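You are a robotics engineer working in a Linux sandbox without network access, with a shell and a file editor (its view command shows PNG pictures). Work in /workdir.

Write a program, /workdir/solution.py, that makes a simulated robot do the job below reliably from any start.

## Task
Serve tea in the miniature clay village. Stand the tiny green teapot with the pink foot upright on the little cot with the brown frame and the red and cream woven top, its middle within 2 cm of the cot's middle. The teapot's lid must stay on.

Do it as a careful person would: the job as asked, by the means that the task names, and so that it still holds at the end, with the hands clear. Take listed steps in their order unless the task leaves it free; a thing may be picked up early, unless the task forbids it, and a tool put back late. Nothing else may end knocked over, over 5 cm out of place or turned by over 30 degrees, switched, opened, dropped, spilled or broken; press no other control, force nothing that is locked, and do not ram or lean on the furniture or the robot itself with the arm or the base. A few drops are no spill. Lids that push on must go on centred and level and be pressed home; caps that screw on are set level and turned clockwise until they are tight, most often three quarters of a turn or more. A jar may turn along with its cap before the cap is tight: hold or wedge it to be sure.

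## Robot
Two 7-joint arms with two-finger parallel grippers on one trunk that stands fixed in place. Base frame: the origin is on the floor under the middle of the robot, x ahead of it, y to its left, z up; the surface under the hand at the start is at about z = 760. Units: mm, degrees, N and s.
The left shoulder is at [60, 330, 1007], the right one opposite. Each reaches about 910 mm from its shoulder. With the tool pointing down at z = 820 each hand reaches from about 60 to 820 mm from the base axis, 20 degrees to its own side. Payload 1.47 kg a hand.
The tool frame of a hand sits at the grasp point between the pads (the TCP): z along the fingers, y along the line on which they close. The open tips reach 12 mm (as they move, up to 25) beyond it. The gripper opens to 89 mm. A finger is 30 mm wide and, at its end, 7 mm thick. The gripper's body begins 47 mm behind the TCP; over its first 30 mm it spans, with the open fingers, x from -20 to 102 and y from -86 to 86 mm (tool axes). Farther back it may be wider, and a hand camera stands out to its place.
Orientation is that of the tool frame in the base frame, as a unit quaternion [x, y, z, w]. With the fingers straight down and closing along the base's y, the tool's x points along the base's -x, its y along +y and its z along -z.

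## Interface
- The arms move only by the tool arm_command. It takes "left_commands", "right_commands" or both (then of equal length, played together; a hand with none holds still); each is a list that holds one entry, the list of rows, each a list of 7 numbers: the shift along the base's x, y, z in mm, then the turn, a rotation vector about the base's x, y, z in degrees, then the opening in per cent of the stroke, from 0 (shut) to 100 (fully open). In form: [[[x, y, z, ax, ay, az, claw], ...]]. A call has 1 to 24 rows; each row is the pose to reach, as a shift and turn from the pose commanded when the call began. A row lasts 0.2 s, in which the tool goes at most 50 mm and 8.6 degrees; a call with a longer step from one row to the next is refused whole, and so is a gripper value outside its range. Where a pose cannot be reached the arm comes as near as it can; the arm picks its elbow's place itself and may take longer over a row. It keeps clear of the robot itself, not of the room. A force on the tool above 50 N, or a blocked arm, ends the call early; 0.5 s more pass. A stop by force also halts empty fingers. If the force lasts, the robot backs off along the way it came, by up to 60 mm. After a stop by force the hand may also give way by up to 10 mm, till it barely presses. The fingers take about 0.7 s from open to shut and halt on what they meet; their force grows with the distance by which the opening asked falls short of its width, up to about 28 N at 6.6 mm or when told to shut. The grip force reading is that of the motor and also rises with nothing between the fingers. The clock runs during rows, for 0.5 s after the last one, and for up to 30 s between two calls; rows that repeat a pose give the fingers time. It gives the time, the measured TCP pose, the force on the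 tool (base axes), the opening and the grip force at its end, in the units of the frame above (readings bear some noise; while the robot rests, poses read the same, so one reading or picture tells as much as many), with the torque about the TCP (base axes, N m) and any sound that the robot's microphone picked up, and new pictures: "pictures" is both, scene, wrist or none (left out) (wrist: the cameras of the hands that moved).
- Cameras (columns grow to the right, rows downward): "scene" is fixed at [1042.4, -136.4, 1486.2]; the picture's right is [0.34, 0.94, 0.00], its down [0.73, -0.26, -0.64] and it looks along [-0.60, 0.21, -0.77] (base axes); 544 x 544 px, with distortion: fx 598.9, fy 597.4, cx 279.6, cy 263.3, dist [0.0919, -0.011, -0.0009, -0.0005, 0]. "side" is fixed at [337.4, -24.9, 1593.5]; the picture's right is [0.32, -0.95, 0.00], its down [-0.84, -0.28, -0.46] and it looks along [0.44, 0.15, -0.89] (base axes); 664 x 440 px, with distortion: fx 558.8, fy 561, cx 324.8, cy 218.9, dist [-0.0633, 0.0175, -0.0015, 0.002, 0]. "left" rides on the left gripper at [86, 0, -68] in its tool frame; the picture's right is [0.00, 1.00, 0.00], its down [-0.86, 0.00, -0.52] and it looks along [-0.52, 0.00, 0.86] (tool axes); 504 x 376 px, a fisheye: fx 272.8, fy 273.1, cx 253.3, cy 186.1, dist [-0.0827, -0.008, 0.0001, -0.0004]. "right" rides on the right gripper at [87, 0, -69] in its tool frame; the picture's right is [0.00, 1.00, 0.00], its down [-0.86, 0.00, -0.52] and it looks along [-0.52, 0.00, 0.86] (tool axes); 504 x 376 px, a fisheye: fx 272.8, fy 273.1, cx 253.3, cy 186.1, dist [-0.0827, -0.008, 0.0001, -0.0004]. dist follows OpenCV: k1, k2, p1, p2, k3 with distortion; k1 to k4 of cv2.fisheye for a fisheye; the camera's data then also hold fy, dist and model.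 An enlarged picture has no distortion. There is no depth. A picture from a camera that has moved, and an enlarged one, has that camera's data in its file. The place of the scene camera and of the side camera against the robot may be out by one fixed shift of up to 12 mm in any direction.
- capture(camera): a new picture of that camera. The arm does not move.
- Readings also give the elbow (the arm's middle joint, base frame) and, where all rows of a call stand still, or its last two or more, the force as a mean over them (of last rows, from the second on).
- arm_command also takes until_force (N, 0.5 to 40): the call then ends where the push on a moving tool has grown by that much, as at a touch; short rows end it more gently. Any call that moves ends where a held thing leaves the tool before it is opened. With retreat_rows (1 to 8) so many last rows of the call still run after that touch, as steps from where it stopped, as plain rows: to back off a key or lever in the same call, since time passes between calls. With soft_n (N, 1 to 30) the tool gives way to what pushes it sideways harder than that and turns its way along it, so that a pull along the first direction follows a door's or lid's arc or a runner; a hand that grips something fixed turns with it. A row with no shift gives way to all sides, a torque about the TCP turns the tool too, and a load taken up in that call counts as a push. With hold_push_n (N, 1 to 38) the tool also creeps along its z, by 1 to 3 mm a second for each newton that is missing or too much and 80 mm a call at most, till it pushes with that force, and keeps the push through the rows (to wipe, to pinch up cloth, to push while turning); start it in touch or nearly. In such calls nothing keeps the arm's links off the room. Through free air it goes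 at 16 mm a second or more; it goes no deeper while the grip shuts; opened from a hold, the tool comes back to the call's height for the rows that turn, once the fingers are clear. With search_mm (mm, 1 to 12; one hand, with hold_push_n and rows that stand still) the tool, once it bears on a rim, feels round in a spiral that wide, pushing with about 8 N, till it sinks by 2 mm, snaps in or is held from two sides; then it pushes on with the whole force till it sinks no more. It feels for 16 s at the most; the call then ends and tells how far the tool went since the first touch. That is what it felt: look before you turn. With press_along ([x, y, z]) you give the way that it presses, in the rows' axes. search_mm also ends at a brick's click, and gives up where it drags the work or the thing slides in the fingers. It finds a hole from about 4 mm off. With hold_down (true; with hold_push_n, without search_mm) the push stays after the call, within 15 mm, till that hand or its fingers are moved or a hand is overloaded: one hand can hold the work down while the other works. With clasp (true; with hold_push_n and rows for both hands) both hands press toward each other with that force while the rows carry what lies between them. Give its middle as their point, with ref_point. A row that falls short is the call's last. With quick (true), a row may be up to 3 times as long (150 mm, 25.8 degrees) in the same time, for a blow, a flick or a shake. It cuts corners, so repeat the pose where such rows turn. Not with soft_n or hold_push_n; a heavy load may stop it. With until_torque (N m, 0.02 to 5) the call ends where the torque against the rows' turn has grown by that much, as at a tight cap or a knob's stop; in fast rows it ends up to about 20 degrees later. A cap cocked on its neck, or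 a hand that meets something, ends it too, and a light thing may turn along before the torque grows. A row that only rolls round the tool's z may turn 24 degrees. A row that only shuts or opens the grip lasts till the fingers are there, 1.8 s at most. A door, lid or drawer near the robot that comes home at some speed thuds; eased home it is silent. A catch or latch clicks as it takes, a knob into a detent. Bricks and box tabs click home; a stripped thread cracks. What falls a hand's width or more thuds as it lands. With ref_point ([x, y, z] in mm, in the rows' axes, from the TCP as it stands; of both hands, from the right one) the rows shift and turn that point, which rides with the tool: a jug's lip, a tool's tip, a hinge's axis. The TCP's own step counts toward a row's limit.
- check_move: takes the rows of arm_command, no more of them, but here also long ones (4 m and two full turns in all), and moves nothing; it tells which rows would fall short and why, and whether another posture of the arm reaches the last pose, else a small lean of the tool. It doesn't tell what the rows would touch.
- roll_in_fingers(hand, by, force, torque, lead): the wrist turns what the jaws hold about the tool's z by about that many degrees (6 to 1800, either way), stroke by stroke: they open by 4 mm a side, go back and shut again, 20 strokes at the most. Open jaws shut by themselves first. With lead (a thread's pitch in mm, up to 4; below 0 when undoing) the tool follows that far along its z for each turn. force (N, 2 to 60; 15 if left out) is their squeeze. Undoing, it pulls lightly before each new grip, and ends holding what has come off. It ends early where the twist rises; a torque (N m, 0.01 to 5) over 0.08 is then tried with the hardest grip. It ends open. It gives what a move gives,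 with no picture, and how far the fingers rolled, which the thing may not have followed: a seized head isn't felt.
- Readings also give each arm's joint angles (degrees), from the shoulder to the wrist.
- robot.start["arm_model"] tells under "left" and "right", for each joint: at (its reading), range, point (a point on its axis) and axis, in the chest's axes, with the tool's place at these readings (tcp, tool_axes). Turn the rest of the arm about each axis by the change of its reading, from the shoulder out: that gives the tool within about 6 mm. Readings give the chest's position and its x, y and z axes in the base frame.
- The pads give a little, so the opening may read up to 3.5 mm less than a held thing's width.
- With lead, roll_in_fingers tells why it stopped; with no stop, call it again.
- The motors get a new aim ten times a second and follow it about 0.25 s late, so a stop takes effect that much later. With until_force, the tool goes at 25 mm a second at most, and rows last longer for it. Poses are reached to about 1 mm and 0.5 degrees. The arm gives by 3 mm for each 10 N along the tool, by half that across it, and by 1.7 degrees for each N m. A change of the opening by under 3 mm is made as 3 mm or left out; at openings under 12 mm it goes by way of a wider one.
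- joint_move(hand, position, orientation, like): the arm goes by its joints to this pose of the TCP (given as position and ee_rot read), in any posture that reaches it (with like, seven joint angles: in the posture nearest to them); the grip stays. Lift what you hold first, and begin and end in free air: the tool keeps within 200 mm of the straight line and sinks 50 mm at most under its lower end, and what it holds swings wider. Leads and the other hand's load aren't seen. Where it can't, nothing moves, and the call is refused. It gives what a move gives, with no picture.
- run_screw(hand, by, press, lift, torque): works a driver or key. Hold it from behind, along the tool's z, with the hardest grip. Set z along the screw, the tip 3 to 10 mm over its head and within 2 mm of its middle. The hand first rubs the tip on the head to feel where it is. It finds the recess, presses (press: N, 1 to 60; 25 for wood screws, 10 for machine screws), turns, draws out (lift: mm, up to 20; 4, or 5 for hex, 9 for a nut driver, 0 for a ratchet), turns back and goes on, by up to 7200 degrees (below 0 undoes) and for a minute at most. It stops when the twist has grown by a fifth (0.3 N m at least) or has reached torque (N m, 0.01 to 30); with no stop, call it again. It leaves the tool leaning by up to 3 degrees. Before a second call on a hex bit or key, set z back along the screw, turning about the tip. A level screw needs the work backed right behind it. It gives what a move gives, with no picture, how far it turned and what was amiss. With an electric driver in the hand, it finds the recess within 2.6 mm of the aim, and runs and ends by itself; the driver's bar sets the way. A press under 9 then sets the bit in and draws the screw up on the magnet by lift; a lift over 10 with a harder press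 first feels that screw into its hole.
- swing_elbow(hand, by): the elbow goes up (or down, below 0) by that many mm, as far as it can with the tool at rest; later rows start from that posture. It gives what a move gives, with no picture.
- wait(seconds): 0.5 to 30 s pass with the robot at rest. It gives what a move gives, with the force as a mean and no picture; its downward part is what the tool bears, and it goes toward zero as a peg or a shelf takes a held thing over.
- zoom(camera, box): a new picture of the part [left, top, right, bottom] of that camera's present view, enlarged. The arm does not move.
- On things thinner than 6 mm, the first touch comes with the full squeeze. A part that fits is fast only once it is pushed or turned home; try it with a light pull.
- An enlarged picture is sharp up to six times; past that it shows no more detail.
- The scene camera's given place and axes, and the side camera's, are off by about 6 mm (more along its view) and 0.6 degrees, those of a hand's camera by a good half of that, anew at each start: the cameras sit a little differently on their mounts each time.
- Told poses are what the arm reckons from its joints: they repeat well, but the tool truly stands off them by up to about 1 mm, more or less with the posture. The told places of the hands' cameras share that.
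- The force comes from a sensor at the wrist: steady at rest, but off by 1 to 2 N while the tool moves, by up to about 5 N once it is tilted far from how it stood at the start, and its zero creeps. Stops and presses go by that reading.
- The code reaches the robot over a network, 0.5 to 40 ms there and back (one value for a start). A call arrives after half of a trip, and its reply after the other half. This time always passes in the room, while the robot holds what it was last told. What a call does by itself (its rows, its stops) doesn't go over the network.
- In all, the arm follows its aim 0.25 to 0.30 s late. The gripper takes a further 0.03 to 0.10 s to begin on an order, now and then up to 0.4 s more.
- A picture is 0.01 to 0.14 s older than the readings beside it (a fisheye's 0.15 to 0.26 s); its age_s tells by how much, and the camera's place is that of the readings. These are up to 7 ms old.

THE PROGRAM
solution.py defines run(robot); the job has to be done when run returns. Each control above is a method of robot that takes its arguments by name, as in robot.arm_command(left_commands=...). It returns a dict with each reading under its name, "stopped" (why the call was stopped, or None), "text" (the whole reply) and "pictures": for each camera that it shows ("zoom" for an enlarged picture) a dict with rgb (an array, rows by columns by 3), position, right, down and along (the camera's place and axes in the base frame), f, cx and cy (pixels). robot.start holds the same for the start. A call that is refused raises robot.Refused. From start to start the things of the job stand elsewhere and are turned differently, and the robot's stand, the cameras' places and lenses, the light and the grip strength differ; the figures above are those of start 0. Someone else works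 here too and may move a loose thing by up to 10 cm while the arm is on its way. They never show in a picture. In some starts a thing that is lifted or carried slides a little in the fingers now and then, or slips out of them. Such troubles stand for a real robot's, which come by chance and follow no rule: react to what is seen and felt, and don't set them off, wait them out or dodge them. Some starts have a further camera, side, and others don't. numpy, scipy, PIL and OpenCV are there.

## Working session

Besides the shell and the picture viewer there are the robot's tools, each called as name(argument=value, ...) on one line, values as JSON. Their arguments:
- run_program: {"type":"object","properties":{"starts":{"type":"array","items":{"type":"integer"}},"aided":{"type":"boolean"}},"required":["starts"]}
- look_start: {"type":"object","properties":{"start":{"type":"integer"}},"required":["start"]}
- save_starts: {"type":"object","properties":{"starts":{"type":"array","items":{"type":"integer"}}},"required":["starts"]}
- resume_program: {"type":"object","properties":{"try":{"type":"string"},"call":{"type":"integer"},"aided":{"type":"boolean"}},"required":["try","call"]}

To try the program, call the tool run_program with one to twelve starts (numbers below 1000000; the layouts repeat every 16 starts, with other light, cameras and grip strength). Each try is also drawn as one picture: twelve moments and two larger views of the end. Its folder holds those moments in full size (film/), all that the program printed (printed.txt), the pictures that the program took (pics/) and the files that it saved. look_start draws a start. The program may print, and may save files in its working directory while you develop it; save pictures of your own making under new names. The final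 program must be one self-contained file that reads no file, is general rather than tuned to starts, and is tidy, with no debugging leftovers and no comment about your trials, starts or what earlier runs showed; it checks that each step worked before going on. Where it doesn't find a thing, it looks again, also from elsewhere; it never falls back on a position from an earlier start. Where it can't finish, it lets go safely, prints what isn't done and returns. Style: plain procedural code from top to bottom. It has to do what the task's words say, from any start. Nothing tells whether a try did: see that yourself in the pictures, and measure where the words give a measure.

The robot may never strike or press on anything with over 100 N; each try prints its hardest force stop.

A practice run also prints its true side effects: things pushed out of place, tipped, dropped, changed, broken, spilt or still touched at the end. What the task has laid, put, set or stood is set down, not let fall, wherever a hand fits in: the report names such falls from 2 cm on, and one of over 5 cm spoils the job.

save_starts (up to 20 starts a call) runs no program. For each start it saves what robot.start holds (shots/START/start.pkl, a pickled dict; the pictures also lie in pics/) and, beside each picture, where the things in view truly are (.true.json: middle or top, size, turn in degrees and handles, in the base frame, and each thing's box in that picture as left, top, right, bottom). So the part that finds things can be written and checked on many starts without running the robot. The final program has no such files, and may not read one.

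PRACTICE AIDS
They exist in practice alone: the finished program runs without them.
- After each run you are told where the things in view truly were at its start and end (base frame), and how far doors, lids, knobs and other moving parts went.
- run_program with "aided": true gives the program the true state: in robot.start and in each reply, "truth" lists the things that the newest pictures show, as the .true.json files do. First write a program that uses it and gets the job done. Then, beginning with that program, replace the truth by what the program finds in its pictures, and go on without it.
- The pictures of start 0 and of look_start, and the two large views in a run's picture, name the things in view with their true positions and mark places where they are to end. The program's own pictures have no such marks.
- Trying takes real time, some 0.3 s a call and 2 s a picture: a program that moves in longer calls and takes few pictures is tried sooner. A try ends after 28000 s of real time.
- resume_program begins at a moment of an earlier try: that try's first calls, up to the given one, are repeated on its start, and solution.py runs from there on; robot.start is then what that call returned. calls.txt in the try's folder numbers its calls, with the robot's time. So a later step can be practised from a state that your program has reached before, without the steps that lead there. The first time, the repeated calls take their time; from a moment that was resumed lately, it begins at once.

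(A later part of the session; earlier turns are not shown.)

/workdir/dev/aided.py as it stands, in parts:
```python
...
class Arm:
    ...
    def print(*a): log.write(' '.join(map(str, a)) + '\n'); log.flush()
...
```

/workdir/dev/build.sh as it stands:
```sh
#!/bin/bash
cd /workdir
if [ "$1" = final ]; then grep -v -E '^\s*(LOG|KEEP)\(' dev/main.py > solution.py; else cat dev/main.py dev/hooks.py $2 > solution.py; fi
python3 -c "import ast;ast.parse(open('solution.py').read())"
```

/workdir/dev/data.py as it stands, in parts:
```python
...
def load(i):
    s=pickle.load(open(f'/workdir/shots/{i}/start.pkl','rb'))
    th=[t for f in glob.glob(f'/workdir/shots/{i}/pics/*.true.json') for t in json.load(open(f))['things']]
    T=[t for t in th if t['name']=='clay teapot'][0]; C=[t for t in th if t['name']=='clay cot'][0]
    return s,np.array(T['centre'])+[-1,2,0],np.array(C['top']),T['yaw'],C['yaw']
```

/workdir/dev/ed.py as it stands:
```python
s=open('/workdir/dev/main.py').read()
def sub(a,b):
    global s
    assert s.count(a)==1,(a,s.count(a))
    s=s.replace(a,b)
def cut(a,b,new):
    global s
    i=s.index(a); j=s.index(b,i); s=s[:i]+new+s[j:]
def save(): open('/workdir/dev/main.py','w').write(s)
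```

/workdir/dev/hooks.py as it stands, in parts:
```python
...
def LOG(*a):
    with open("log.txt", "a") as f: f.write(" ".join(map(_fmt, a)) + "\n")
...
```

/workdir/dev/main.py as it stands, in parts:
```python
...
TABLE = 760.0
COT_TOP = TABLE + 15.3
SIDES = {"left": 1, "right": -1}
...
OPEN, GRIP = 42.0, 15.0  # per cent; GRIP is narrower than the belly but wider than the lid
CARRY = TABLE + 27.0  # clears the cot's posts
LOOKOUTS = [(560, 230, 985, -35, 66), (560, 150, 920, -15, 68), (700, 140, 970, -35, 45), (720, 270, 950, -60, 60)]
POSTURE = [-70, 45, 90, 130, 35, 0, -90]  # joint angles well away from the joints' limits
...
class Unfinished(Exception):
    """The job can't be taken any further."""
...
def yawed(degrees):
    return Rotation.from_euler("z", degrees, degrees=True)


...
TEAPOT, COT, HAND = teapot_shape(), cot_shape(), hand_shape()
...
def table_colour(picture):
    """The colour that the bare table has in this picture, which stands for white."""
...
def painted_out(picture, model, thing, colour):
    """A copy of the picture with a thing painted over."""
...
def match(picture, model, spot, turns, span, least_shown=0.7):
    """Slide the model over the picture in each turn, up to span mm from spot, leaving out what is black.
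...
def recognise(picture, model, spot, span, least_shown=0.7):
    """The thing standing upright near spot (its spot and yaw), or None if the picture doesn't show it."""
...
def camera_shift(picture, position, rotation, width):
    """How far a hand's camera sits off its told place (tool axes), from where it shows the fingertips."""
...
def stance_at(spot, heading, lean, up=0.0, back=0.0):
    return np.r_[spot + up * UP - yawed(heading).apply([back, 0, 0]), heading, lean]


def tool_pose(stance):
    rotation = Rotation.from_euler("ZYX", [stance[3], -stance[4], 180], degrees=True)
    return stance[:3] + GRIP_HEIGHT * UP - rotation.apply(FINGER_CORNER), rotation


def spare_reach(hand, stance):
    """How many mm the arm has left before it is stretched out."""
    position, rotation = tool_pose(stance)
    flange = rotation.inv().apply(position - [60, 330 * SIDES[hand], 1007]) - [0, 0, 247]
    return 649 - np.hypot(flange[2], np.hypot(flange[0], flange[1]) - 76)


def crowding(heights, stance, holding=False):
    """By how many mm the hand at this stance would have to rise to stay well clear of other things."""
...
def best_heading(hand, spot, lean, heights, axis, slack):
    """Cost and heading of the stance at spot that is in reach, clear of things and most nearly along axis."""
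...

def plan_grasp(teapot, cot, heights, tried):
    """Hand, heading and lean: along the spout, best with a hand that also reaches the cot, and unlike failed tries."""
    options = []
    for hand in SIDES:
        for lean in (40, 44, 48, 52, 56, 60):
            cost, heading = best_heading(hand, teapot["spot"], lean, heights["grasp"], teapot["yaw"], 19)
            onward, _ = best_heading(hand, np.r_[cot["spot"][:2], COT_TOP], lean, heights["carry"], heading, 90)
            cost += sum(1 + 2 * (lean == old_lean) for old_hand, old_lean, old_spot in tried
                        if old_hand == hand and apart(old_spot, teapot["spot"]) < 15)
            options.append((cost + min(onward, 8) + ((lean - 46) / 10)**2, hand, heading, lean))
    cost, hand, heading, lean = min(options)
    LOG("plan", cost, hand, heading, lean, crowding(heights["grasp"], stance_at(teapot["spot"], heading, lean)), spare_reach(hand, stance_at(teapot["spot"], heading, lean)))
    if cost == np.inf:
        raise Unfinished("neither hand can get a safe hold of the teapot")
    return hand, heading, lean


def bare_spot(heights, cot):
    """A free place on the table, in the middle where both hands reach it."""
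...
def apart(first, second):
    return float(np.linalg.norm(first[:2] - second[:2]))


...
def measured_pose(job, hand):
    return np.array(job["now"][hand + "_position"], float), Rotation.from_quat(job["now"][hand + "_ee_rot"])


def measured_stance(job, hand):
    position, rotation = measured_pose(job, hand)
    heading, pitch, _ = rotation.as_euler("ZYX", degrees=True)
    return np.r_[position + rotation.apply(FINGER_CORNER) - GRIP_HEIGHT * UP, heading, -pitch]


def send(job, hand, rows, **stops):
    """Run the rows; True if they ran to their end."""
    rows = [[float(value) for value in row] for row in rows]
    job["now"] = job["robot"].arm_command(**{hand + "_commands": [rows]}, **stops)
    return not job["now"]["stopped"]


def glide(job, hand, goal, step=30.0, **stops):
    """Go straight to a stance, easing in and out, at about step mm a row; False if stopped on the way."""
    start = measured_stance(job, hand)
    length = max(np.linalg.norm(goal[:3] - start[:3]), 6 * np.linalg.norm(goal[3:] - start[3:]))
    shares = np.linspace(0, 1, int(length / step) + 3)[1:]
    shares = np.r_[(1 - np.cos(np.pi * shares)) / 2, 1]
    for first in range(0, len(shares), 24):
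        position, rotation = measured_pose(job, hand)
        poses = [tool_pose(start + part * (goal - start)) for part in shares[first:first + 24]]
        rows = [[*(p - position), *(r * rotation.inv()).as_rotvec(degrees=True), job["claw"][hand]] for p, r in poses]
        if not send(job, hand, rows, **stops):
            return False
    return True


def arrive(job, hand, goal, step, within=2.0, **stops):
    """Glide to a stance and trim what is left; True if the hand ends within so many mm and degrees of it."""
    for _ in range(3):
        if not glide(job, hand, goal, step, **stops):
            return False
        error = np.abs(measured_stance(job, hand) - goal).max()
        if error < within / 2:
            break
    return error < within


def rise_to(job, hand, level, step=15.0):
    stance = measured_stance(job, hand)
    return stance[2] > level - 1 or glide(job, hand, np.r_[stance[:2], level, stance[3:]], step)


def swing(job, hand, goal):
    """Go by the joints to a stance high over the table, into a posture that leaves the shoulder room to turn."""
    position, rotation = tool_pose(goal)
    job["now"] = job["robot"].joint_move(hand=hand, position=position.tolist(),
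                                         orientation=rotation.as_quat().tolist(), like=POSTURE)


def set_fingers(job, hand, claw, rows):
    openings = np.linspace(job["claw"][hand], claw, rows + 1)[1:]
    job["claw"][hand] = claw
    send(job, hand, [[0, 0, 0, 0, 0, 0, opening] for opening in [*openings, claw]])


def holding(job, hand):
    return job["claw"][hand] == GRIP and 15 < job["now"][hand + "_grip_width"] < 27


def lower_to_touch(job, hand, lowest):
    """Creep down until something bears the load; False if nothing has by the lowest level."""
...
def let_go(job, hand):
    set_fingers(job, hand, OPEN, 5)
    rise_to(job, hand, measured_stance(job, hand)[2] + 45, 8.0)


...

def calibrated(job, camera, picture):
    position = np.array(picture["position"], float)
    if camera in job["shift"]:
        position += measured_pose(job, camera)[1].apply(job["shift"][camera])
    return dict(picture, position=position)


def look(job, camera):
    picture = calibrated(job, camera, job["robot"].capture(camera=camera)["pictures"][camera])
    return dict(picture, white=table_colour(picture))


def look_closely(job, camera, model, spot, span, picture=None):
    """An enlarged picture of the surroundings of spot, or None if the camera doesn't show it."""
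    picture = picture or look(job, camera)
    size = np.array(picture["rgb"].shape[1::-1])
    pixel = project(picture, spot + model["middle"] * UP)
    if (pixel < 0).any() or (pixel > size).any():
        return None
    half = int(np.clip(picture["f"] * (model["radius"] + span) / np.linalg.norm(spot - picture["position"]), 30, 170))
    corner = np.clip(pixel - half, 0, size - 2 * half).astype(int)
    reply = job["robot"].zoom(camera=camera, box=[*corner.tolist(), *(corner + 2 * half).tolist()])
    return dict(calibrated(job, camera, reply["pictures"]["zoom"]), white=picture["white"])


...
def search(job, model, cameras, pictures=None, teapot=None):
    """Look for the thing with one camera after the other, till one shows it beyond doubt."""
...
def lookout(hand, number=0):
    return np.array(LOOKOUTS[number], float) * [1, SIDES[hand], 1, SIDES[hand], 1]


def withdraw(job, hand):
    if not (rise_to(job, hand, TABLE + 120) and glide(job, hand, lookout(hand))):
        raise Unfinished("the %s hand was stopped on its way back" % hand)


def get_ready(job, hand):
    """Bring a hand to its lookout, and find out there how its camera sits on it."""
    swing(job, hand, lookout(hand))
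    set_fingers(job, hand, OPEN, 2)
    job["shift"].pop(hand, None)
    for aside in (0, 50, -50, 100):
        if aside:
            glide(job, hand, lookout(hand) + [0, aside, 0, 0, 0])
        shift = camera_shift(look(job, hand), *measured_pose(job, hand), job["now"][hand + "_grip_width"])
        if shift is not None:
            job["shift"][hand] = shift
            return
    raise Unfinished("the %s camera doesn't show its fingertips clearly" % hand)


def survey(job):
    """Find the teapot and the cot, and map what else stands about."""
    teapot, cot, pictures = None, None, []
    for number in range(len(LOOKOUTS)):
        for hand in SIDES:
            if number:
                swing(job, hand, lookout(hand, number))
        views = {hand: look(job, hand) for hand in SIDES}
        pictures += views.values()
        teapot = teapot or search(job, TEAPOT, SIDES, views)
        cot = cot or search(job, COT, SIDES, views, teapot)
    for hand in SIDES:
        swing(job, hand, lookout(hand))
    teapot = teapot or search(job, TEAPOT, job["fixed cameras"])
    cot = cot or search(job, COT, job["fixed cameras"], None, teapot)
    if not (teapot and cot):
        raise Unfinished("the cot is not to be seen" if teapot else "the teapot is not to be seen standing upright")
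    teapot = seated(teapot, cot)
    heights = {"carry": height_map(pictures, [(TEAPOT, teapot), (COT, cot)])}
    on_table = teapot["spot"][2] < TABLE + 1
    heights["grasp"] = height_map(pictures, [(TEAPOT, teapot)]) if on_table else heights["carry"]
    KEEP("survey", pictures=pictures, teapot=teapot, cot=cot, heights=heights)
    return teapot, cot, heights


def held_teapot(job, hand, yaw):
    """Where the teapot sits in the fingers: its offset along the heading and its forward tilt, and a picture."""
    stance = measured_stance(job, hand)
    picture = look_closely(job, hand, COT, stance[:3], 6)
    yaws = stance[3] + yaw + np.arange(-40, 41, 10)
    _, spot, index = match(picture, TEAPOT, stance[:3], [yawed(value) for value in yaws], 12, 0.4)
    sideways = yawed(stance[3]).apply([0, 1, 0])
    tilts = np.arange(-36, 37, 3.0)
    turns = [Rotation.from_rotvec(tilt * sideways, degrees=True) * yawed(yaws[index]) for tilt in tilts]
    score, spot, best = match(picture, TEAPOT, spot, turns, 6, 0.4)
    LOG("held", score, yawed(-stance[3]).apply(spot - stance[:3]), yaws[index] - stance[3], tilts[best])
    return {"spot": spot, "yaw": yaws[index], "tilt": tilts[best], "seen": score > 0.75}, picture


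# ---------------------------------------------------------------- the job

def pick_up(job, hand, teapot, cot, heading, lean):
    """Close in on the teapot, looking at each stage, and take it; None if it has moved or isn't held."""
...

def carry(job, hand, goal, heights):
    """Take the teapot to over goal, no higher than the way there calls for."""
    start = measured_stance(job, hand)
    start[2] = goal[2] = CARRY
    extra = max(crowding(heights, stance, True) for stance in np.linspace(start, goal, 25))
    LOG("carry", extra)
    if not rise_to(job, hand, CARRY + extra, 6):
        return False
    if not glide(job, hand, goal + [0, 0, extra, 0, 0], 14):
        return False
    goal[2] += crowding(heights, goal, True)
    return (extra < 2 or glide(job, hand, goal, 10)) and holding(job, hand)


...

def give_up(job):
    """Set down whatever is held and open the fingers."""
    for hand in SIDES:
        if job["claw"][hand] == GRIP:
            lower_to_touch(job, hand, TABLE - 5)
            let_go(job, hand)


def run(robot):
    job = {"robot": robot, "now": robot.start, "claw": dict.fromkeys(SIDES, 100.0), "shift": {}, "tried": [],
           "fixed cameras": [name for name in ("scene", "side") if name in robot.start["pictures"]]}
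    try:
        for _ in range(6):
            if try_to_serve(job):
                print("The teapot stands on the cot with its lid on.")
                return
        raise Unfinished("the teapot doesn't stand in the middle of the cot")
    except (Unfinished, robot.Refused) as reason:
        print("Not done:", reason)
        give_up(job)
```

```bash
cd /workdir && cp dev/main.py dev/main_v1.py && python3 - <<'E'
import sys; sys.path.insert(0,'dev')
from ed import *
sub("CARRY = TABLE + 27.0  # clears the cot's posts\n","LOW, HIGH, HOVER = TABLE + 8.0, TABLE + 28.0, COT_TOP + 8.0  # the foot over the table, the cot's posts and its top\n")
cut('def glide(','def arrive(','''def straight_way(start, goal, step):
    """Stances from start to goal, about step mm apart, easing in and out."""
    length = max(np.linalg.norm(goal[:3] - start[:3]), 6 * np.linalg.norm(goal[3:] - start[3:]))
    shares = np.linspace(0, 1, min(int(length / step) + 3, 24))[1:]
    return start + np.r_[(1 - np.cos(np.pi * shares)) / 2, 1][:, None] * (goal - start)


def follow(job, hand, way):
    """Go through the stances; False if stopped on the way."""
    position, rotation = measured_pose(job, hand)
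    return send(job, hand, [[*(place - position), *(turn * rotation.inv()).as_rotvec(degrees=True), job["claw"][hand]]
                            for place, turn in map(tool_pose, way)])


def glide(job, hand, goal, step=30.0):
    return follow(job, hand, straight_way(measured_stance(job, hand), goal, step))


''')
sub('def arrive(job, hand, goal, step, within=2.0, **stops):','def arrive(job, hand, goal, step, within=2.0):')
sub('if not glide(job, hand, goal, step, **stops):','if not glide(job, hand, goal, step):')
cut('def swing(','def set_fingers(','''def swing(job, hand, goal):
    """Go by the joints to a stance high over the table, if possible into the usual posture."""
    position, rotation = tool_pose(goal)
    pose = {"hand": hand, "position": position.tolist(), "orientation": rotation.as_quat().tolist()}
    try:
        job["now"] = job["robot"].joint_move(like=POSTURE, **pose)
    except job["robot"].Refused:
        job["now"] = job["robot"].joint_move(**pose)
    if job["now"]["stopped"]:
        raise Unfinished("the %s arm was stopped on its way to a lookout" % hand)


''')
cut('def calibrated(','def look_closely(','''def calibrated(job, camera, picture):
    position = np.array(picture["position"], float)
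    if job["shifts"].get(camera):
        position += measured_pose(job, camera)[1].apply(np.median(job["shifts"][camera], axis=0))
    return dict(picture, position=position)


def look(job, camera, calibrate=False):
    picture = job["robot"].capture(camera=camera)["pictures"][camera]
    if calibrate:
        shift = camera_shift(picture, *measured_pose(job, camera), job["now"][camera + "_grip_width"])
        if shift is not None:
            job["shifts"].setdefault(camera, []).append(shift)
    picture = calibrated(job, camera, picture)
    return dict(picture, white=table_colour(picture))


''')
cut('def get_ready(','def survey(','')
sub('''            if number:
                swing(job, hand, lookout(hand, number))
        views = {hand: look(job, hand) for hand in SIDES}
''','''            swing(job, hand, lookout(hand, number))
            if job["claw"][hand] != OPEN:
                set_fingers(job, hand, OPEN, 2)
        views = {hand: look(job, hand, calibrate=True) for hand in SIDES}
''')
sub('def plan_grasp(teapot, cot, heights, tried):','def plan_grasp(hands, teapot, cot, heights, tried):')
sub('''    options = []
    for hand in SIDES:
        for lean''','''    options = [(np.inf, "", 0, 0)]
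    for hand in hands:
        for lean''')
sub('''    LOG("plan", cost, hand, heading, lean, crowding(heights["grasp"], stance_at(teapot["spot"], heading, lean)), spare_reach(hand, stance_at(teapot["spot"], heading, lean)))
    if cost == np.inf:
        raise Unfinished("neither hand can get a safe hold of the teapot")
''','''    if cost == np.inf:
        raise Unfinished("neither hand can get a safe hold of the teapot")
    LOG("plan", cost, hand, heading, lean, crowding(heights["grasp"], stance_at(teapot["spot"], heading, lean)), spare_reach(hand, stance_at(teapot["spot"], heading, lean)))
''')
cut('def held_teapot(','# ---------------------------------------------------------------- the job','''def held_teapot(picture, stance, yaw):
    """The teapot in the fingers, with its forward tilt; None if the picture doesn't show it there."""
    yaws = yaw + np.arange(-50, 51, 10)
    _, spot, index = match(picture, TEAPOT, stance[:3], [yawed(value) for value in yaws], 12, 0.4)
    sideways = yawed(stance[3]).apply([0, 1, 0])
    tilts = np.arange(-36, 37, 3.0)
    turns = [Rotation.from_rotvec(tilt * sideways, degrees=True) * yawed(yaws[index]) for tilt in tilts]
    score, spot, best = match(picture, TEAPOT, spot, turns, 6, 0.4)
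    LOG("held", score, yawed(-stance[3]).apply(spot - stance[:3]), yaws[index] - stance[3], tilts[best])
    return {"spot": spot, "yaw": yaws[index], "tilt": tilts[best]} if score > 0.7 else None


''')
cut('def carry(','def give_up(','''def carry(job, hand, goal, heights, cot=None):
    """Take the teapot to over goal, as low as the cot and the other things allow, since a fall would throw its lid."""
    way = straight_way(measured_stance(job, hand), goal, 12)
    way[:, 2] = HIGH
    if cot:
        way[:, 2] = np.interp([apart(stance, cot["spot"]) for stance in way], [8, 14, 54, 75], [HOVER, HIGH, HIGH, LOW])
    way[:, 2] += [crowding(heights, stance, True) for stance in way]
    rows = np.arange(len(way))
    way[:, 2] = (way[:, 2] - 12 * np.abs(rows[:, None] - rows)).max(1)
    LOG("carry", [int(z - TABLE) for z in way[:, 2]])
    return rise_to(job, hand, way[0, 2], 6) and follow(job, hand, way) and holding(job, hand)


def put_on_cot(job, hand, teapot, cot, heights):
    """Bring the teapot over the cot and lower it till the cot bears it; False if that didn't come about."""
    stance = measured_stance(job, hand)
    lean, yaw_in_hand, off_centre = stance[4], teapot["yaw"] - stance[3], np.zeros(3)
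    for _ in range(4):
        top = np.r_[cot["spot"][:2], COT_TOP] - off_centre
        cost, heading = best_heading(hand, top, lean, heights, cot["yaw"], 60)
        if cost == np.inf or not carry(job, hand, stance_at(top, heading, lean), heights, cot):
            return False
        stance = measured_stance(job, hand)
        picture = look_closely(job, hand, COT, stance[:3], 20)
        held = held_teapot(picture, stance, stance[3] + yaw_in_hand)
        if not held:
            return False
        beneath = recognise(painted_out(picture, TEAPOT, held, (0, 0, 0)), COT, cot["spot"], 22, 0.15)
        off_centre = held["spot"] - stance[:3]
        upright_lean = np.clip(lean + held["tilt"], 30, 64)
        if abs(upright_lean - lean) > 10:
            lean = upright_lean
        elif beneath and apart(beneath["spot"], held["spot"]) < 5:
            return lower_to_touch(job, hand, COT_TOP - 5)
        cot = beneath or search(job, COT, [*SIDES, *job["fixed cameras"]])
        if not cot:
            return False
    return False


def put_on_table(job, hand, cot, heights):
    """Stand the teapot on a free place, from where either hand can take it anew."""
    stance = measured_stance(job, hand)
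    spot = bare_spot(heights, cot)
    _, heading = best_heading(hand, spot, stance[4], heights, stance[3], 90)
    carry(job, hand, stance_at(spot, heading, stance[4]), heights)
    if holding(job, hand):
        lower_to_touch(job, hand, TABLE - 5)


def in_place(teapot, cot):
    LOG("served", apart(teapot["spot"], cot["spot"]))
    return teapot["spot"][2] > TABLE + 1 and apart(teapot["spot"], cot["spot"]) < 12


def inspect(job, hand):
    """Draw the hand well clear and look back; the teapot if it stands in the middle of the cot, else None."""
    stance = measured_stance(job, hand)
    below = np.r_[stance[:2], TABLE]
    glide(job, hand, stance_at(below, stance[3], stance[4], 125, 45), 20)
    picture = look_closely(job, hand, COT, below, 12)
    teapot = picture and recognise(picture, TEAPOT, np.r_[stance[:2], COT_TOP], 20)
    cot = teapot and recognise(painted_out(picture, TEAPOT, teapot, (0, 0, 0)), COT, below, 16, 0.3)
    return teapot if cot and in_place(teapot, cot) else None


def try_to_serve(job):
    """One whole attempt; the teapot as last seen on the cot, or None if it isn't there yet."""
    teapot, cot, heights = survey(job)
    if in_place(teapot, cot):
        return teapot
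    hand, heading, lean = plan_grasp(list(job["shifts"]), teapot, cot, heights, job["tried"])
    job["tried"].append((hand, lean, teapot["spot"]))
    teapot = pick_up(job, hand, teapot, cot, heading, lean)
    placed = teapot and put_on_cot(job, hand, teapot, cot, heights["carry"])
    if not placed and holding(job, hand):
        put_on_table(job, hand, cot, heights["carry"])
    let_go(job, hand)
    teapot = inspect(job, hand) if placed else None
    if not teapot:
        withdraw(job, hand)
    return teapot


''')
cut('def run(','    except (Unfinished','''def run(robot):
    job = {"robot": robot, "now": robot.start, "claw": dict.fromkeys(SIDES, 100.0), "shifts": {}, "tried": [],
           "fixed cameras": [name for name in ("scene", "side") if name in robot.start["pictures"]]}
    try:
        for _ in range(6):
            teapot = try_to_serve(job)
            if teapot:
                break
        else:
            raise Unfinished("the teapot doesn't stand in the middle of the cot")
        if not teapot["lid_on"]:
            raise Unfinished("the teapot stands on the cot, but its lid isn't on")
        print("The teapot stands on the cot with its lid on.")
''')
save()
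E
dev/build.sh dev; python3 - <<'E'
import pickle,numpy as np
P=[]
for i in range(96):
    s=pickle.load(open(f'/workdir/shots/{i}/start.pkl','rb')); P.append(s['left_position']+s['right_position']+s['chest position'])
P=np.array(P); print(P.min(0),P.max(0),sep='\n')
E
```

```text
[ 3.7540e+02  8.7500e+01  9.6840e+02  3.6980e+02 -3.0880e+02  9.6730e+02
 -2.0000e-01 -3.0000e-01  1.0067e+03]
[ 6.0890e+02  4.1880e+02  1.0772e+03  6.1220e+02 -3.5900e+01  1.0771e+03
  2.0000e-01  2.0000e-01  1.0072e+03]
```

run_program(starts=[35,36,37,38,39,40,41,43,44,74,90,106])

```text
start 35: the program ran to its end; ended at 60 s after 47 calls; force stops 0; side effects: none; picture: runs/020_start35/film.png
truly, at the start (base frame, mm): clay teapot middle [804.0, 32.0, 771.0], turned -86.0 degrees; clay cot top [680.0, 24.0, 775.0], turned -90.0 degrees; clay charpai cot middle [680.0, 24.0, 770.0], turned -90.0 degrees; orange clay figurine middle [762.0, -83.0, 779.0], turned -90.0 degrees; clay teacup with pressed-on saucer middle [762.0, -204.0, 769.0], turned -78.0 degrees; clay teacup with pressed-on saucer middle [765.0, -236.0, 769.0], turned -128.0 degrees; small wooden tray middle [765.0, -235.0, 764.0], turned -90.0 degrees; clay ox middle [789.0, -77.0, 787.0], turned -90.0 degrees; clay teacup with pressed-on saucer middle [762.0, -268.0, 770.0], turned -70.0 degrees; clay watermelon half middle [830.0, -86.0, 800.0], turned -90.0 degrees; clay watermelon middle [834.0, -98.0, 804.0], turned -90.0 degrees; clay watermelon half middle [833.0, -76.0, 800.0], turned -90.0 degrees
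truly, at the end (base frame, mm): clay teapot middle [680.0, 25.0, 787.0], turned -90.0 degrees; clay cot top [680.0, 24.0, 775.0], turned -90.0 degrees; clay teapot lid middle [680.0, 27.0, 801.0], turned -90.0 degrees; clay charpai cot middle [680.0, 24.0, 770.0], turned -90.0 degrees; orange clay figurine middle [762.0, -83.0, 779.0], turned -90.0 degrees; clay ox middle [789.0, -77.0, 787.0], turned -90.0 degrees; clay watermelon half middle [833.0, -76.0, 800.0], turned -90.0 degrees; blue clay figurine middle [885.0, 84.0, 782.0], turned -90.0 degrees; clay watermelon half middle [830.0, -86.0, 800.0], turned -90.0 degrees; clay doll middle [894.0, 67.0, 784.0], turned -90.0 degrees; clay strawberry middle [848.0, -79.0, 801.0], turned -90.0 degrees; clay watermelon middle [834.0, -98.0, 804.0], turned -90.0 degrees; clay fruit cart middle [846.0, -89.0, 780.0], turned -90.0 degrees; clay orange middle [859.0, -78.0, 803.0], turned -90.0 degrees; clay apple middle [855.0, -87.0, 802.0], turned -90.0 degrees; clay house door middle [900.0, -3.0, 773.0], turned to 38.0 degrees (shut 0.0, open 100.0)
truly, parts that move: clay house door turns from 0 (shut) to 100 (open) degrees: 38 at the start, 38 to 38 on the way, 38 at the end
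The teapot stands on the cot with its lid on.

start 36: the program ran to its end; ended at 61 s after 47 calls; force stops 0; side effects: none; picture: runs/020_start36/film.png
truly, at the start (base frame, mm): clay teapot middle [804.0, -18.0, 771.0], turned -86.0 degrees; clay cot top [680.0, -7.0, 775.0], turned -90.0 degrees; pea of soft clay middle [842.0, 236.0, 772.0]; white work tile middle [825.0, 310.0, 763.0], turned -90.0 degrees; pea of soft clay middle [843.0, 301.0, 771.0]; clay charpai cot middle [680.0, -7.0, 770.0], turned -90.0 degrees; soft clay ball middle [874.0, 260.0, 779.0]; pea of soft clay middle [829.0, 384.0, 772.0]; soft clay ball middle [890.0, 310.0, 778.0]; soft clay slab middle [875.0, 365.0, 771.0]; clay teapot lid middle [803.0, -16.0, 786.0], turned -86.0 degrees; acrylic roller middle [835.0, 450.0, 772.0], turned 0.0 degrees; pink clay figurine middle [912.0, 100.0, 783.0], turned -90.0 degrees; blue clay figurine middle [885.0, 34.0, 782.0], turned -90.0 degrees; large ball stylus middle [821.0, 502.0, 764.0], turned -2.0 degrees; clay doll middle [894.0, 17.0, 784.0], turned -90.0 degrees
truly, at the end (base frame, mm): clay teapot middle [681.0, -8.0, 787.0], turned -90.0 degrees; clay cot top [680.0, -7.0, 775.0], turned -90.0 degrees; clay teapot lid middle [681.0, -6.0, 801.0], turned -90.0 degrees; clay charpai cot middle [680.0, -7.0, 770.0], turned -90.0 degrees; orange clay figurine middle [762.0, -133.0, 779.0], turned -90.0 degrees; clay ox middle [789.0, -127.0, 787.0], turned -90.0 degrees; blue clay figurine middle [885.0, 34.0, 782.0], turned -90.0 degrees; clay doll middle [894.0, 17.0, 784.0], turned -90.0 degrees; clay watermelon half middle [833.0, -126.0, 800.0], turned -90.0 degrees; clay watermelon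 half middle [830.0, -136.0, 800.0], turned -90.0 degrees; clay strawberry middle [848.0, -129.0, 801.0], turned -90.0 degrees; clay watermelon middle [834.0, -148.0, 804.0], turned -90.0 degrees; clay fruit cart middle [846.0, -139.0, 780.0], turned -90.0 degrees; clay orange middle [859.0, -128.0, 803.0], turned -90.0 degrees; pink clay figurine middle [912.0, 100.0, 783.0], turned -90.0 degrees; clay apple middle [855.0, -137.0, 802.0], turned -90.0 degrees
truly, parts that move: clay house door turns from 0 (shut) to 100 (open) degrees: 38 at the start, 38 to 38 on the way, 38 at the end
The teapot stands on the cot with its lid on.

start 37: the program ran to its end; ended at 63 s after 50 calls; force stops 0; side effects: none; picture: runs/020_start37/film.png
truly, at the start (base frame, mm): clay teapot middle [804.0, -18.0, 771.0], turned -86.0 degrees; clay cot top [680.0, 20.0, 775.0], turned -90.0 degrees; clay charpai cot middle [680.0, 20.0, 770.0], turned -90.0 degrees; orange clay figurine middle [762.0, -133.0, 779.0], turned -90.0 degrees; clay teacup with pressed-on saucer middle [762.0, -254.0, 769.0], turned -78.0 degrees
truly, at the end (base frame, mm): clay teapot middle [681.0, 19.0, 787.0], turned -88.0 degrees; clay cot top [680.0, 20.0, 775.0], turned -90.0 degrees; clay teapot lid middle [681.0, 21.0, 801.0], turned -87.0 degrees; clay charpai cot middle [680.0, 20.0, 770.0], turned -90.0 degrees; blue clay figurine middle [885.0, 34.0, 782.0], turned -90.0 degrees; orange clay figurine middle [762.0, -133.0, 779.0], turned -90.0 degrees; clay doll middle [894.0, 17.0, 784.0], turned -90.0 degrees; clay ox middle [789.0, -127.0, 787.0], turned -90.0 degrees; pea of soft clay middle [842.0, 236.0, 772.0]; pink clay figurine middle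 [912.0, 100.0, 783.0], turned -90.0 degrees; clay watermelon half middle [833.0, -126.0, 800.0], turned -90.0 degrees; clay watermelon half middle [830.0, -136.0, 800.0], turned -90.0 degrees; clay strawberry middle [848.0, -129.0, 801.0], turned -90.0 degrees; clay watermelon middle [834.0, -148.0, 804.0], turned -90.0 degrees; clay fruit cart middle [846.0, -139.0, 780.0], turned -90.0 degrees; clay orange middle [859.0, -128.0, 803.0], turned -90.0 degrees
truly, parts that move: clay house door turns from 0 (shut) to 100 (open) degrees: 38 at the start, 38 to 38 on the way, 38 at the end
The teapot stands on the cot with its lid on.

start 38: the program ran to its end; ended at 65 s after 53 calls; force stops 0; side effects: none; picture: runs/020_start38/film.png
truly, at the start (base frame, mm): clay teapot middle [804.0, 32.0, 771.0], turned -86.0 degrees; clay cot top [680.0, 294.0, 775.0], turned -90.0 degrees; clay charpai cot middle [680.0, 294.0, 770.0], turned -90.0 degrees; orange clay figurine middle [762.0, -83.0, 779.0], turned -90.0 degrees; clay teacup with pressed-on saucer middle [762.0, -204.0, 769.0], turned -78.0 degrees; clay ox middle [789.0, -77.0, 787.0], turned -90.0 degrees; clay teacup with pressed-on saucer middle [765.0, -236.0, 769.0], turned -128.0 degrees; small wooden tray middle [765.0, -235.0, 764.0], turned -90.0 degrees; clay teacup with pressed-on saucer middle [762.0, -268.0, 770.0], turned -70.0 degrees; clay watermelon half middle [830.0, -86.0, 800.0], turned -90.0 degrees; clay watermelon middle [834.0, -98.0, 804.0], turned -90.0 degrees; clay watermelon half middle [833.0, -76.0, 800.0], turned -90.0 degrees; clay teapot lid middle [803.0, 34.0, 786.0], turned -86.0 degrees; clay strawberry middle [848.0, -79.0,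 801.0], turned -90.0 degrees; clay fruit cart middle [846.0, -89.0, 780.0], turned -90.0 degrees; clay apple middle [855.0, -87.0, 802.0], turned -90.0 degrees
truly, at the end (base frame, mm): clay teapot middle [681.0, 293.0, 787.0], turned -67.0 degrees; clay cot top [680.0, 294.0, 775.0], turned -90.0 degrees; clay teapot lid middle [680.0, 295.0, 801.0], turned -67.0 degrees; clay charpai cot middle [680.0, 294.0, 770.0], turned -90.0 degrees; white work tile middle [825.0, 360.0, 763.0], turned -90.0 degrees; pea of soft clay middle [843.0, 351.0, 771.0]; pea of soft clay middle [842.0, 286.0, 772.0]; pea of soft clay middle [829.0, 434.0, 772.0]; soft clay ball middle [874.0, 310.0, 779.0]; soft clay ball middle [890.0, 360.0, 778.0]; soft clay slab middle [875.0, 415.0, 771.0]; acrylic roller middle [835.0, 500.0, 772.0], turned 0.0 degrees; large ball stylus middle [821.0, 552.0, 764.0], turned -2.0 degrees; clay teacup with pressed-on saucer middle [762.0, -268.0, 770.0], turned -70.0 degrees; clay teacup with pressed-on saucer middle [762.0, -204.0, 769.0], turned -78.0 degrees; clay teacup with pressed-on saucer middle [765.0, -236.0, 769.0], turned -128.0 degrees
truly, parts that move: clay house door turns from 0 (shut) to 100 (open) degrees: 38 at the start, 38 to 38 on the way, 38 at the end
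The teapot stands on the cot with its lid on.

start 39: the program ran to its end; ended at 61 s after 47 calls; force stops 0; side effects: none; picture: runs/020_start39/film.png
truly, at the start (base frame, mm): clay teapot middle [804.0, -18.0, 771.0], turned -86.0 degrees; clay cot top [492.0, 50.0, 775.0], turned -90.0 degrees; clay charpai cot middle [492.0, 50.0, 770.0], turned -90.0 degrees; clay teacup with pressed-on saucer middle [762.0, -254.0, 769.0], turned -78.0 degrees; clay teacup with pressed-on saucer middle [765.0, -286.0, 769.0], turned -128.0 degrees; clay teacup with pressed-on saucer middle [762.0, -318.0, 770.0], turned -70.0 degrees; small wooden tray middle [765.0, -285.0, 764.0], turned -90.0 degrees; orange clay figurine middle [762.0, -133.0, 779.0], turned -90.0 degrees; clay plate middle [757.0, -418.0, 769.0], turned -90.0 degrees; clay ox middle [789.0, -127.0, 787.0], turned -90.0 degrees; clay plate middle [757.0, -452.0, 769.0], turned -90.0 degrees; clay cooking stove middle [793.0, -412.0, 774.0], turned -82.0 degrees; clay watermelon middle [834.0, -148.0, 804.0], turned -90.0 degrees; clay watermelon half middle [830.0, -136.0, 800.0], turned -90.0 degrees; clay watermelon half middle [833.0, -126.0, 800.0], turned -90.0 degrees; clay griddle middle [797.0, -460.0, 770.0], turned -110.0 degrees
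truly, at the end (base frame, mm): clay teapot middle [495.0, 50.0, 787.0], turned -88.0 degrees; clay cot top [492.0, 50.0, 775.0], turned -90.0 degrees; clay teapot lid middle [495.0, 52.0, 801.0], turned -88.0 degrees; clay charpai cot middle [492.0, 50.0, 770.0], turned -90.0 degrees; clay teacup with pressed-on saucer middle [762.0, -254.0, 769.0], turned -78.0 degrees; clay teacup with pressed-on saucer middle [765.0, -286.0, 769.0], turned -128.0 degrees; orange clay figurine middle [762.0, -133.0, 779.0], turned -90.0 degrees; clay teacup with pressed-on saucer middle [762.0, -318.0, 770.0], turned -70.0 degrees; small wooden tray middle [765.0, -285.0, 764.0], turned -90.0 degrees; clay ox middle [789.0, -127.0, 787.0], turned -90.0 degrees; clay watermelon middle [834.0, -148.0, 804.0], turned -90.0 degrees; clay plate middle [757.0, -418.0, 769.0], turned -90.0 degrees; clay watermelon half middle [830.0, -136.0, 800.0], turned -90.0 degrees; clay watermelon half middle [833.0, -126.0, 800.0], turned -90.0 degrees; clay strawberry middle [848.0, -129.0, 801.0], turned -90.0 degrees; clay cooking stove middle [793.0, -412.0, 774.0], turned -82.0 degrees
truly, parts that move: clay house door turns from 0 (shut) to 100 (open) degrees: 38 at the start, 38 to 38 on the way, 38 at the end
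The teapot stands on the cot with its lid on.

start 40: the program ran to its end; ended at 64 s after 50 calls; force stops 0; side effects: none; picture: runs/020_start40/film.png
truly, at the start (base frame, mm): clay teapot middle [804.0, 32.0, 771.0], turned -86.0 degrees; clay cot top [680.0, 284.0, 775.0], turned -90.0 degrees; clay charpai cot middle [680.0, 284.0, 770.0], turned -90.0 degrees; orange clay figurine middle [762.0, -83.0, 779.0], turned -90.0 degrees; clay teacup with pressed-on saucer middle [762.0, -204.0, 769.0], turned -78.0 degrees; clay ox middle [789.0, -77.0, 787.0], turned -90.0 degrees; clay teacup with pressed-on saucer middle [765.0, -236.0, 769.0], turned -128.0 degrees; small wooden tray middle [765.0, -235.0, 764.0], turned -90.0 degrees; clay teacup with pressed-on saucer middle [762.0, -268.0, 770.0], turned -70.0 degrees; clay watermelon half middle [830.0, -86.0, 800.0], turned -90.0 degrees; clay watermelon middle [834.0, -98.0, 804.0], turned -90.0 degrees; clay watermelon half middle [833.0, -76.0, 800.0], turned -90.0 degrees; clay teapot lid middle [803.0, 34.0, 786.0], turned -86.0 degrees
truly, at the end (base frame, mm): clay teapot middle [681.0, 280.0, 787.0], turned -69.0 degrees; clay cot top [680.0, 284.0, 775.0], turned -90.0 degrees; clay teapot lid middle [680.0, 282.0, 801.0], turned -69.0 degrees; clay charpai cot middle [680.0, 284.0, 770.0], turned -90.0 degrees; white work tile middle [825.0, 360.0, 763.0], turned -90.0 degrees; pea of soft clay middle [842.0, 286.0, 772.0]; pea of soft clay middle [843.0, 351.0, 771.0]; pea of soft clay middle [829.0, 434.0, 772.0]; soft clay ball middle [874.0, 310.0, 779.0]; soft clay ball middle [890.0, 360.0, 778.0]; soft clay slab middle [875.0, 415.0, 771.0];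 acrylic roller middle [835.0, 500.0, 772.0], turned 0.0 degrees; clay teacup with pressed-on saucer middle [762.0, -268.0, 770.0], turned -70.0 degrees; large ball stylus middle [821.0, 552.0, 764.0], turned -2.0 degrees; clay teacup with pressed-on saucer middle [762.0, -204.0, 769.0], turned -78.0 degrees; clay teacup with pressed-on saucer middle [765.0, -236.0, 769.0], turned -128.0 degrees
truly, parts that move: clay house door turns from 0 (shut) to 100 (open) degrees: 38 at the start, 38 to 38 on the way, 38 at the end
The teapot stands on the cot with its lid on.

start 41: the program ran to its end; ended at 63 s after 50 calls; force stops 0; side effects: none; picture: runs/020_start41/film.png
truly, at the start (base frame, mm): clay teapot middle [754.0, -18.0, 771.0], turned -86.0 degrees; clay cot top [630.0, -115.0, 775.0], turned -90.0 degrees; pea of soft clay middle [792.0, 236.0, 772.0]; clay charpai cot middle [630.0, -115.0, 770.0], turned -90.0 degrees; white work tile middle [775.0, 310.0, 763.0], turned -90.0 degrees; soft clay ball middle [824.0, 261.0, 779.0]; clay teapot lid middle [753.0, -16.0, 786.0], turned -86.0 degrees; orange clay figurine middle [712.0, -133.0, 779.0], turned -90.0 degrees; soft clay ball middle [840.0, 310.0, 778.0]; clay teacup with pressed-on saucer middle [712.0, -254.0, 769.0], turned -78.0 degrees; soft clay slab middle [825.0, 365.0, 771.0]; blue clay figurine middle [835.0, 34.0, 782.0], turned -90.0 degrees; clay teacup with pressed-on saucer middle [715.0, -286.0, 769.0], turned -128.0 degrees; clay ox middle [739.0, -127.0, 787.0], turned -90.0 degrees; acrylic roller middle [785.0, 450.0, 772.0], turned 0.0 degrees; pink clay figurine middle [862.0, 100.0, 783.0], turned -90.0 degrees
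truly, at the end (base frame, mm): clay teapot middle [631.0, -116.0, 787.0], turned -86.0 degrees; clay cot top [630.0, -115.0, 775.0], turned -90.0 degrees; clay teapot lid middle [630.0, -114.0, 801.0], turned -86.0 degrees; clay charpai cot middle [630.0, -115.0, 770.0], turned -90.0 degrees; orange clay figurine middle [712.0, -133.0, 779.0], turned -90.0 degrees; clay ox middle [739.0, -127.0, 787.0], turned -90.0 degrees; clay watermelon half middle [783.0, -126.0, 800.0], turned -90.0 degrees; clay watermelon half middle [780.0, -136.0, 800.0], turned -90.0 degrees; clay watermelon middle [784.0, -148.0, 804.0], turned -90.0 degrees; clay strawberry middle [798.0, -129.0, 801.0], turned -90.0 degrees; clay fruit cart middle [796.0, -139.0, 780.0], turned -90.0 degrees; clay apple middle [805.0, -137.0, 802.0], turned -90.0 degrees; clay orange middle [809.0, -128.0, 803.0], turned -90.0 degrees; clay teacup with pressed-on saucer middle [712.0, -254.0, 769.0], turned -78.0 degrees; clay balloon seller figurine middle [844.0, -138.0, 807.0], turned -90.0 degrees; clay doll middle [844.0, 17.0, 784.0], turned -90.0 degrees
truly, parts that move: clay house door turns from 0 (shut) to 100 (open) degrees: 38 at the start, 38 to 38 on the way, 38 at the end
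The teapot stands on the cot with its lid on.

start 43: the program ran to its end; ended at 64 s after 50 calls; force stops 0; side effects: none; picture: runs/020_start43/film.png
truly, at the start (base frame, mm): clay teapot middle [804.0, 32.0, 771.0], turned -86.0 degrees; clay cot top [572.0, 100.0, 775.0], turned -90.0 degrees; clay charpai cot middle [572.0, 100.0, 770.0], turned -90.0 degrees; clay teacup with pressed-on saucer middle [762.0, -204.0, 769.0], turned -78.0 degrees; orange clay figurine middle [762.0, -83.0, 779.0], turned -90.0 degrees; clay teacup with pressed-on saucer middle [765.0, -236.0, 769.0], turned -128.0 degrees; small wooden tray middle [765.0, -235.0, 764.0], turned -90.0 degrees; clay teacup with pressed-on saucer middle [762.0, -268.0, 770.0], turned -70.0 degrees; clay ox middle [789.0, -77.0, 787.0], turned -90.0 degrees
truly, at the end (base frame, mm): clay teapot middle [573.0, 99.0, 787.0], turned -89.0 degrees; clay cot top [572.0, 100.0, 775.0], turned -90.0 degrees; clay teapot lid middle [573.0, 101.0, 801.0], turned -89.0 degrees; clay charpai cot middle [572.0, 100.0, 770.0], turned -90.0 degrees; clay teacup with pressed-on saucer middle [762.0, -268.0, 770.0], turned -70.0 degrees; clay teacup with pressed-on saucer middle [762.0, -204.0, 769.0], turned -78.0 degrees; clay teacup with pressed-on saucer middle [765.0, -236.0, 769.0], turned -128.0 degrees; small wooden tray middle [765.0, -235.0, 764.0], turned -90.0 degrees; orange clay figurine middle [762.0, -83.0, 779.0], turned -90.0 degrees; clay plate middle [757.0, -368.0, 769.0], turned -90.0 degrees; pea of soft clay middle [842.0, 286.0, 772.0]; clay ox middle [789.0, -77.0, 787.0], turned -90.0 degrees; blue clay figurine middle [885.0, 84.0, 782.0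], turned -90.0 degrees; clay plate middle [757.0, -402.0, 769.0], turned -90.0 degrees; clay cooking stove middle [793.0, -362.0, 774.0], turned -82.0 degrees; clay doll middle [894.0, 67.0, 784.0], turned -90.0 degrees
truly, parts that move: clay house door turns from 0 (shut) to 100 (open) degrees: 38 at the start, 38 to 38 on the way, 38 at the end
The teapot stands on the cot with its lid on.

start 44: the program ran to its end; ended at 64 s after 48 calls; force stops 0; side effects: none; picture: runs/020_start44/film.png
truly, at the start (base frame, mm): clay teapot middle [754.0, -68.0, 771.0], turned -86.0 degrees; clay cot top [630.0, 82.0, 775.0], turned -90.0 degrees; orange clay figurine middle [712.0, -183.0, 779.0], turned -90.0 degrees; clay teacup with pressed-on saucer middle [712.0, -304.0, 769.0], turned -78.0 degrees; clay charpai cot middle [630.0, 82.0, 770.0], turned -90.0 degrees; clay teacup with pressed-on saucer middle [715.0, -336.0, 769.0], turned -128.0 degrees; clay ox middle [739.0, -177.0, 787.0], turned -90.0 degrees; small wooden tray middle [715.0, -335.0, 764.0], turned -90.0 degrees; clay watermelon middle [784.0, -198.0, 804.0], turned -90.0 degrees; clay watermelon half middle [780.0, -186.0, 800.0], turned -90.0 degrees; clay teacup with pressed-on saucer middle [712.0, -368.0, 770.0], turned -70.0 degrees; clay watermelon half middle [783.0, -176.0, 800.0], turned -90.0 degrees; clay strawberry middle [798.0, -179.0, 801.0], turned -90.0 degrees; clay apple middle [805.0, -187.0, 802.0], turned -90.0 degrees; clay fruit cart middle [796.0, -189.0, 780.0], turned -90.0 degrees; clay orange middle [809.0, -178.0, 803.0], turned -90.0 degrees
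truly, at the end (base frame, mm): clay teapot middle [627.0, 80.0, 787.0], turned -80.0 degrees; clay cot top [630.0, 82.0, 775.0], turned -90.0 degrees; clay teapot lid middle [627.0, 82.0, 801.0], turned -80.0 degrees; clay charpai cot middle [630.0, 82.0, 770.0], turned -90.0 degrees; pea of soft clay middle [792.0, 186.0, 772.0]; white work tile middle [775.0, 260.0, 763.0], turned -90.0 degrees; pea of soft clay middle [793.0, 251.0, 771.0]; soft clay ball middle [824.0, 211.0, 779.0]; orange clay figurine middle [712.0, -183.0, 779.0], turned -90.0 degrees; pink clay figurine middle [862.0, 50.0, 783.0], turned -90.0 degrees; blue clay figurine middle [835.0, -16.0, 782.0], turned -90.0 degrees; soft clay ball middle [840.0, 260.0, 778.0]; pea of soft clay middle [779.0, 334.0, 772.0]; clay teacup with pressed-on saucer middle [712.0, -304.0, 769.0], turned -78.0 degrees; clay ox middle [739.0, -177.0, 787.0], turned -90.0 degrees; clay doll middle [843.0, -33.0, 784.0], turned -90.0 degrees
truly, parts that move: clay house door turns from 0 (shut) to 100 (open) degrees: 38 at the start, 38 to 38 on the way, 38 at the end
The teapot stands on the cot with its lid on.

start 74: the program ran to its end; ended at 64 s after 47 calls; force stops 0; side effects: none; picture: runs/020_start74/film.png
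truly, at the start (base frame, mm): clay teapot middle [854.0, -68.0, 771.0], turned -86.0 degrees; clay cot top [730.0, 143.0, 775.0], turned -90.0 degrees; clay charpai cot middle [730.0, 143.0, 770.0], turned -90.0 degrees; orange clay figurine middle [812.0, -183.0, 779.0], turned -90.0 degrees; clay ox middle [839.0, -176.0, 787.0], turned -90.0 degrees; white work tile middle [875.0, 260.0, 763.0], turned -90.0 degrees
truly, at the end (base frame, mm): clay teapot middle [733.0, 140.0, 787.0], turned -78.0 degrees; clay cot top [730.0, 143.0, 775.0], turned -90.0 degrees; clay teapot lid middle [733.0, 142.0, 801.0], turned -80.0 degrees; clay charpai cot middle [730.0, 143.0, 770.0], turned -90.0 degrees; pea of soft clay middle [892.0, 186.0, 772.0]; soft clay ball middle [924.0, 211.0, 779.0]; blue clay figurine middle [935.0, -15.0, 782.0], turned -90.0 degrees; white work tile middle [875.0, 260.0, 763.0], turned -90.0 degrees; pink clay figurine middle [962.0, 50.0, 783.0], turned -90.0 degrees; clay doll middle [944.0, -33.0, 784.0], turned -90.0 degrees; soft clay ball middle [940.0, 260.0, 778.0]; clay rose middle [981.0, 17.0, 776.0], turned -90.0 degrees; orange clay figurine middle [812.0, -183.0, 779.0], turned -90.0 degrees; clay ox middle [839.0, -176.0, 787.0], turned -90.0 degrees; pea of soft clay middle [879.0, 334.0, 772.0]; yellow clay bench middle [993.0, 10.0, 783.0], turned -90.0 degrees
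truly, parts that move: clay house door turns from 0 (shut) to 100 (open) degrees: 38 at the start, 38 to 38 on the way, 38 at the end
The teapot stands on the cot with its lid on.

start 90: the program ran to its end; ended at 65 s after 47 calls; force stops 0; side effects: none; picture: runs/020_start90/film.png
truly, at the start (base frame, mm): clay teapot middle [854.0, -68.0, 771.0], turned -86.0 degrees; clay cot top [730.0, 143.0, 775.0], turned -90.0 degrees; clay charpai cot middle [730.0, 143.0, 770.0], turned -90.0 degrees
truly, at the end (base frame, mm): clay teapot middle [731.0, 138.0, 787.0], turned -79.0 degrees; clay cot top [730.0, 143.0, 775.0], turned -90.0 degrees; clay teapot lid middle [731.0, 141.0, 801.0], turned -79.0 degrees; clay charpai cot middle [730.0, 143.0, 770.0], turned -90.0 degrees; pea of soft clay middle [892.0, 186.0, 772.0]; blue clay figurine middle [935.0, -16.0, 782.0], turned -90.0 degrees; soft clay ball middle [924.0, 210.0, 779.0]; white work tile middle [875.0, 260.0, 763.0], turned -90.0 degrees; pea of soft clay middle [893.0, 251.0, 771.0]; pink clay figurine middle [962.0, 50.0, 783.0], turned -90.0 degrees; clay doll middle [943.0, -33.0, 784.0], turned -90.0 degrees; soft clay ball middle [940.0, 260.0, 778.0]; clay rose middle [981.0, 17.0, 776.0], turned -90.0 degrees; orange clay figurine middle [812.0, -183.0, 779.0], turned -90.0 degrees; clay ox middle [839.0, -177.0, 787.0], turned -90.0 degrees; yellow clay bench middle [993.0, 9.0, 783.0], turned -90.0 degrees
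truly, parts that move: clay house door turns from 0 (shut) to 100 (open) degrees: 38 at the start, 38 to 38 on the way, 38 at the end
The teapot stands on the cot with its lid on.

start 106: the program ran to its end; ended at 64 s after 47 calls; force stops 0; side effects: none; picture: runs/020_start106/film.png
truly, at the start (base frame, mm): clay teapot middle [854.0, -68.0, 771.0], turned -86.0 degrees; clay cot top [730.0, 143.0, 775.0], turned -90.0 degrees; clay charpai cot middle [730.0, 143.0, 770.0], turned -90.0 degrees; orange clay figurine middle [812.0, -183.0, 779.0], turned -90.0 degrees; white work tile middle [875.0, 260.0, 763.0], turned -90.0 degrees
truly, at the end (base frame, mm): clay teapot middle [732.0, 140.0, 787.0], turned -84.0 degrees; clay cot top [730.0, 143.0, 775.0], turned -90.0 degrees; clay teapot lid middle [731.0, 143.0, 801.0], turned -84.0 degrees; clay charpai cot middle [730.0, 143.0, 770.0], turned -90.0 degrees; pea of soft clay middle [892.0, 186.0, 772.0]; blue clay figurine middle [935.0, -15.0, 782.0], turned -90.0 degrees; soft clay ball middle [924.0, 211.0, 779.0]; white work tile middle [875.0, 260.0, 763.0], turned -90.0 degrees; pea of soft clay middle [893.0, 251.0, 771.0]; pink clay figurine middle [962.0, 50.0, 783.0], turned -90.0 degrees; clay doll middle [944.0, -33.0, 784.0], turned -90.0 degrees; soft clay ball middle [940.0, 260.0, 778.0]; clay rose middle [981.0, 17.0, 776.0], turned -90.0 degrees; orange clay figurine middle [812.0, -183.0, 779.0], turned -90.0 degrees; clay ox middle [839.0, -176.0, 787.0], turned -90.0 degrees; yellow clay bench middle [993.0, 10.0, 783.0], turned -90.0 degrees
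truly, parts that move: clay house door turns from 0 (shut) to 100 (open) degrees: 38 at the start, 38 to 38 on the way, 38 at the end
The teapot stands on the cot with its lid on.
```

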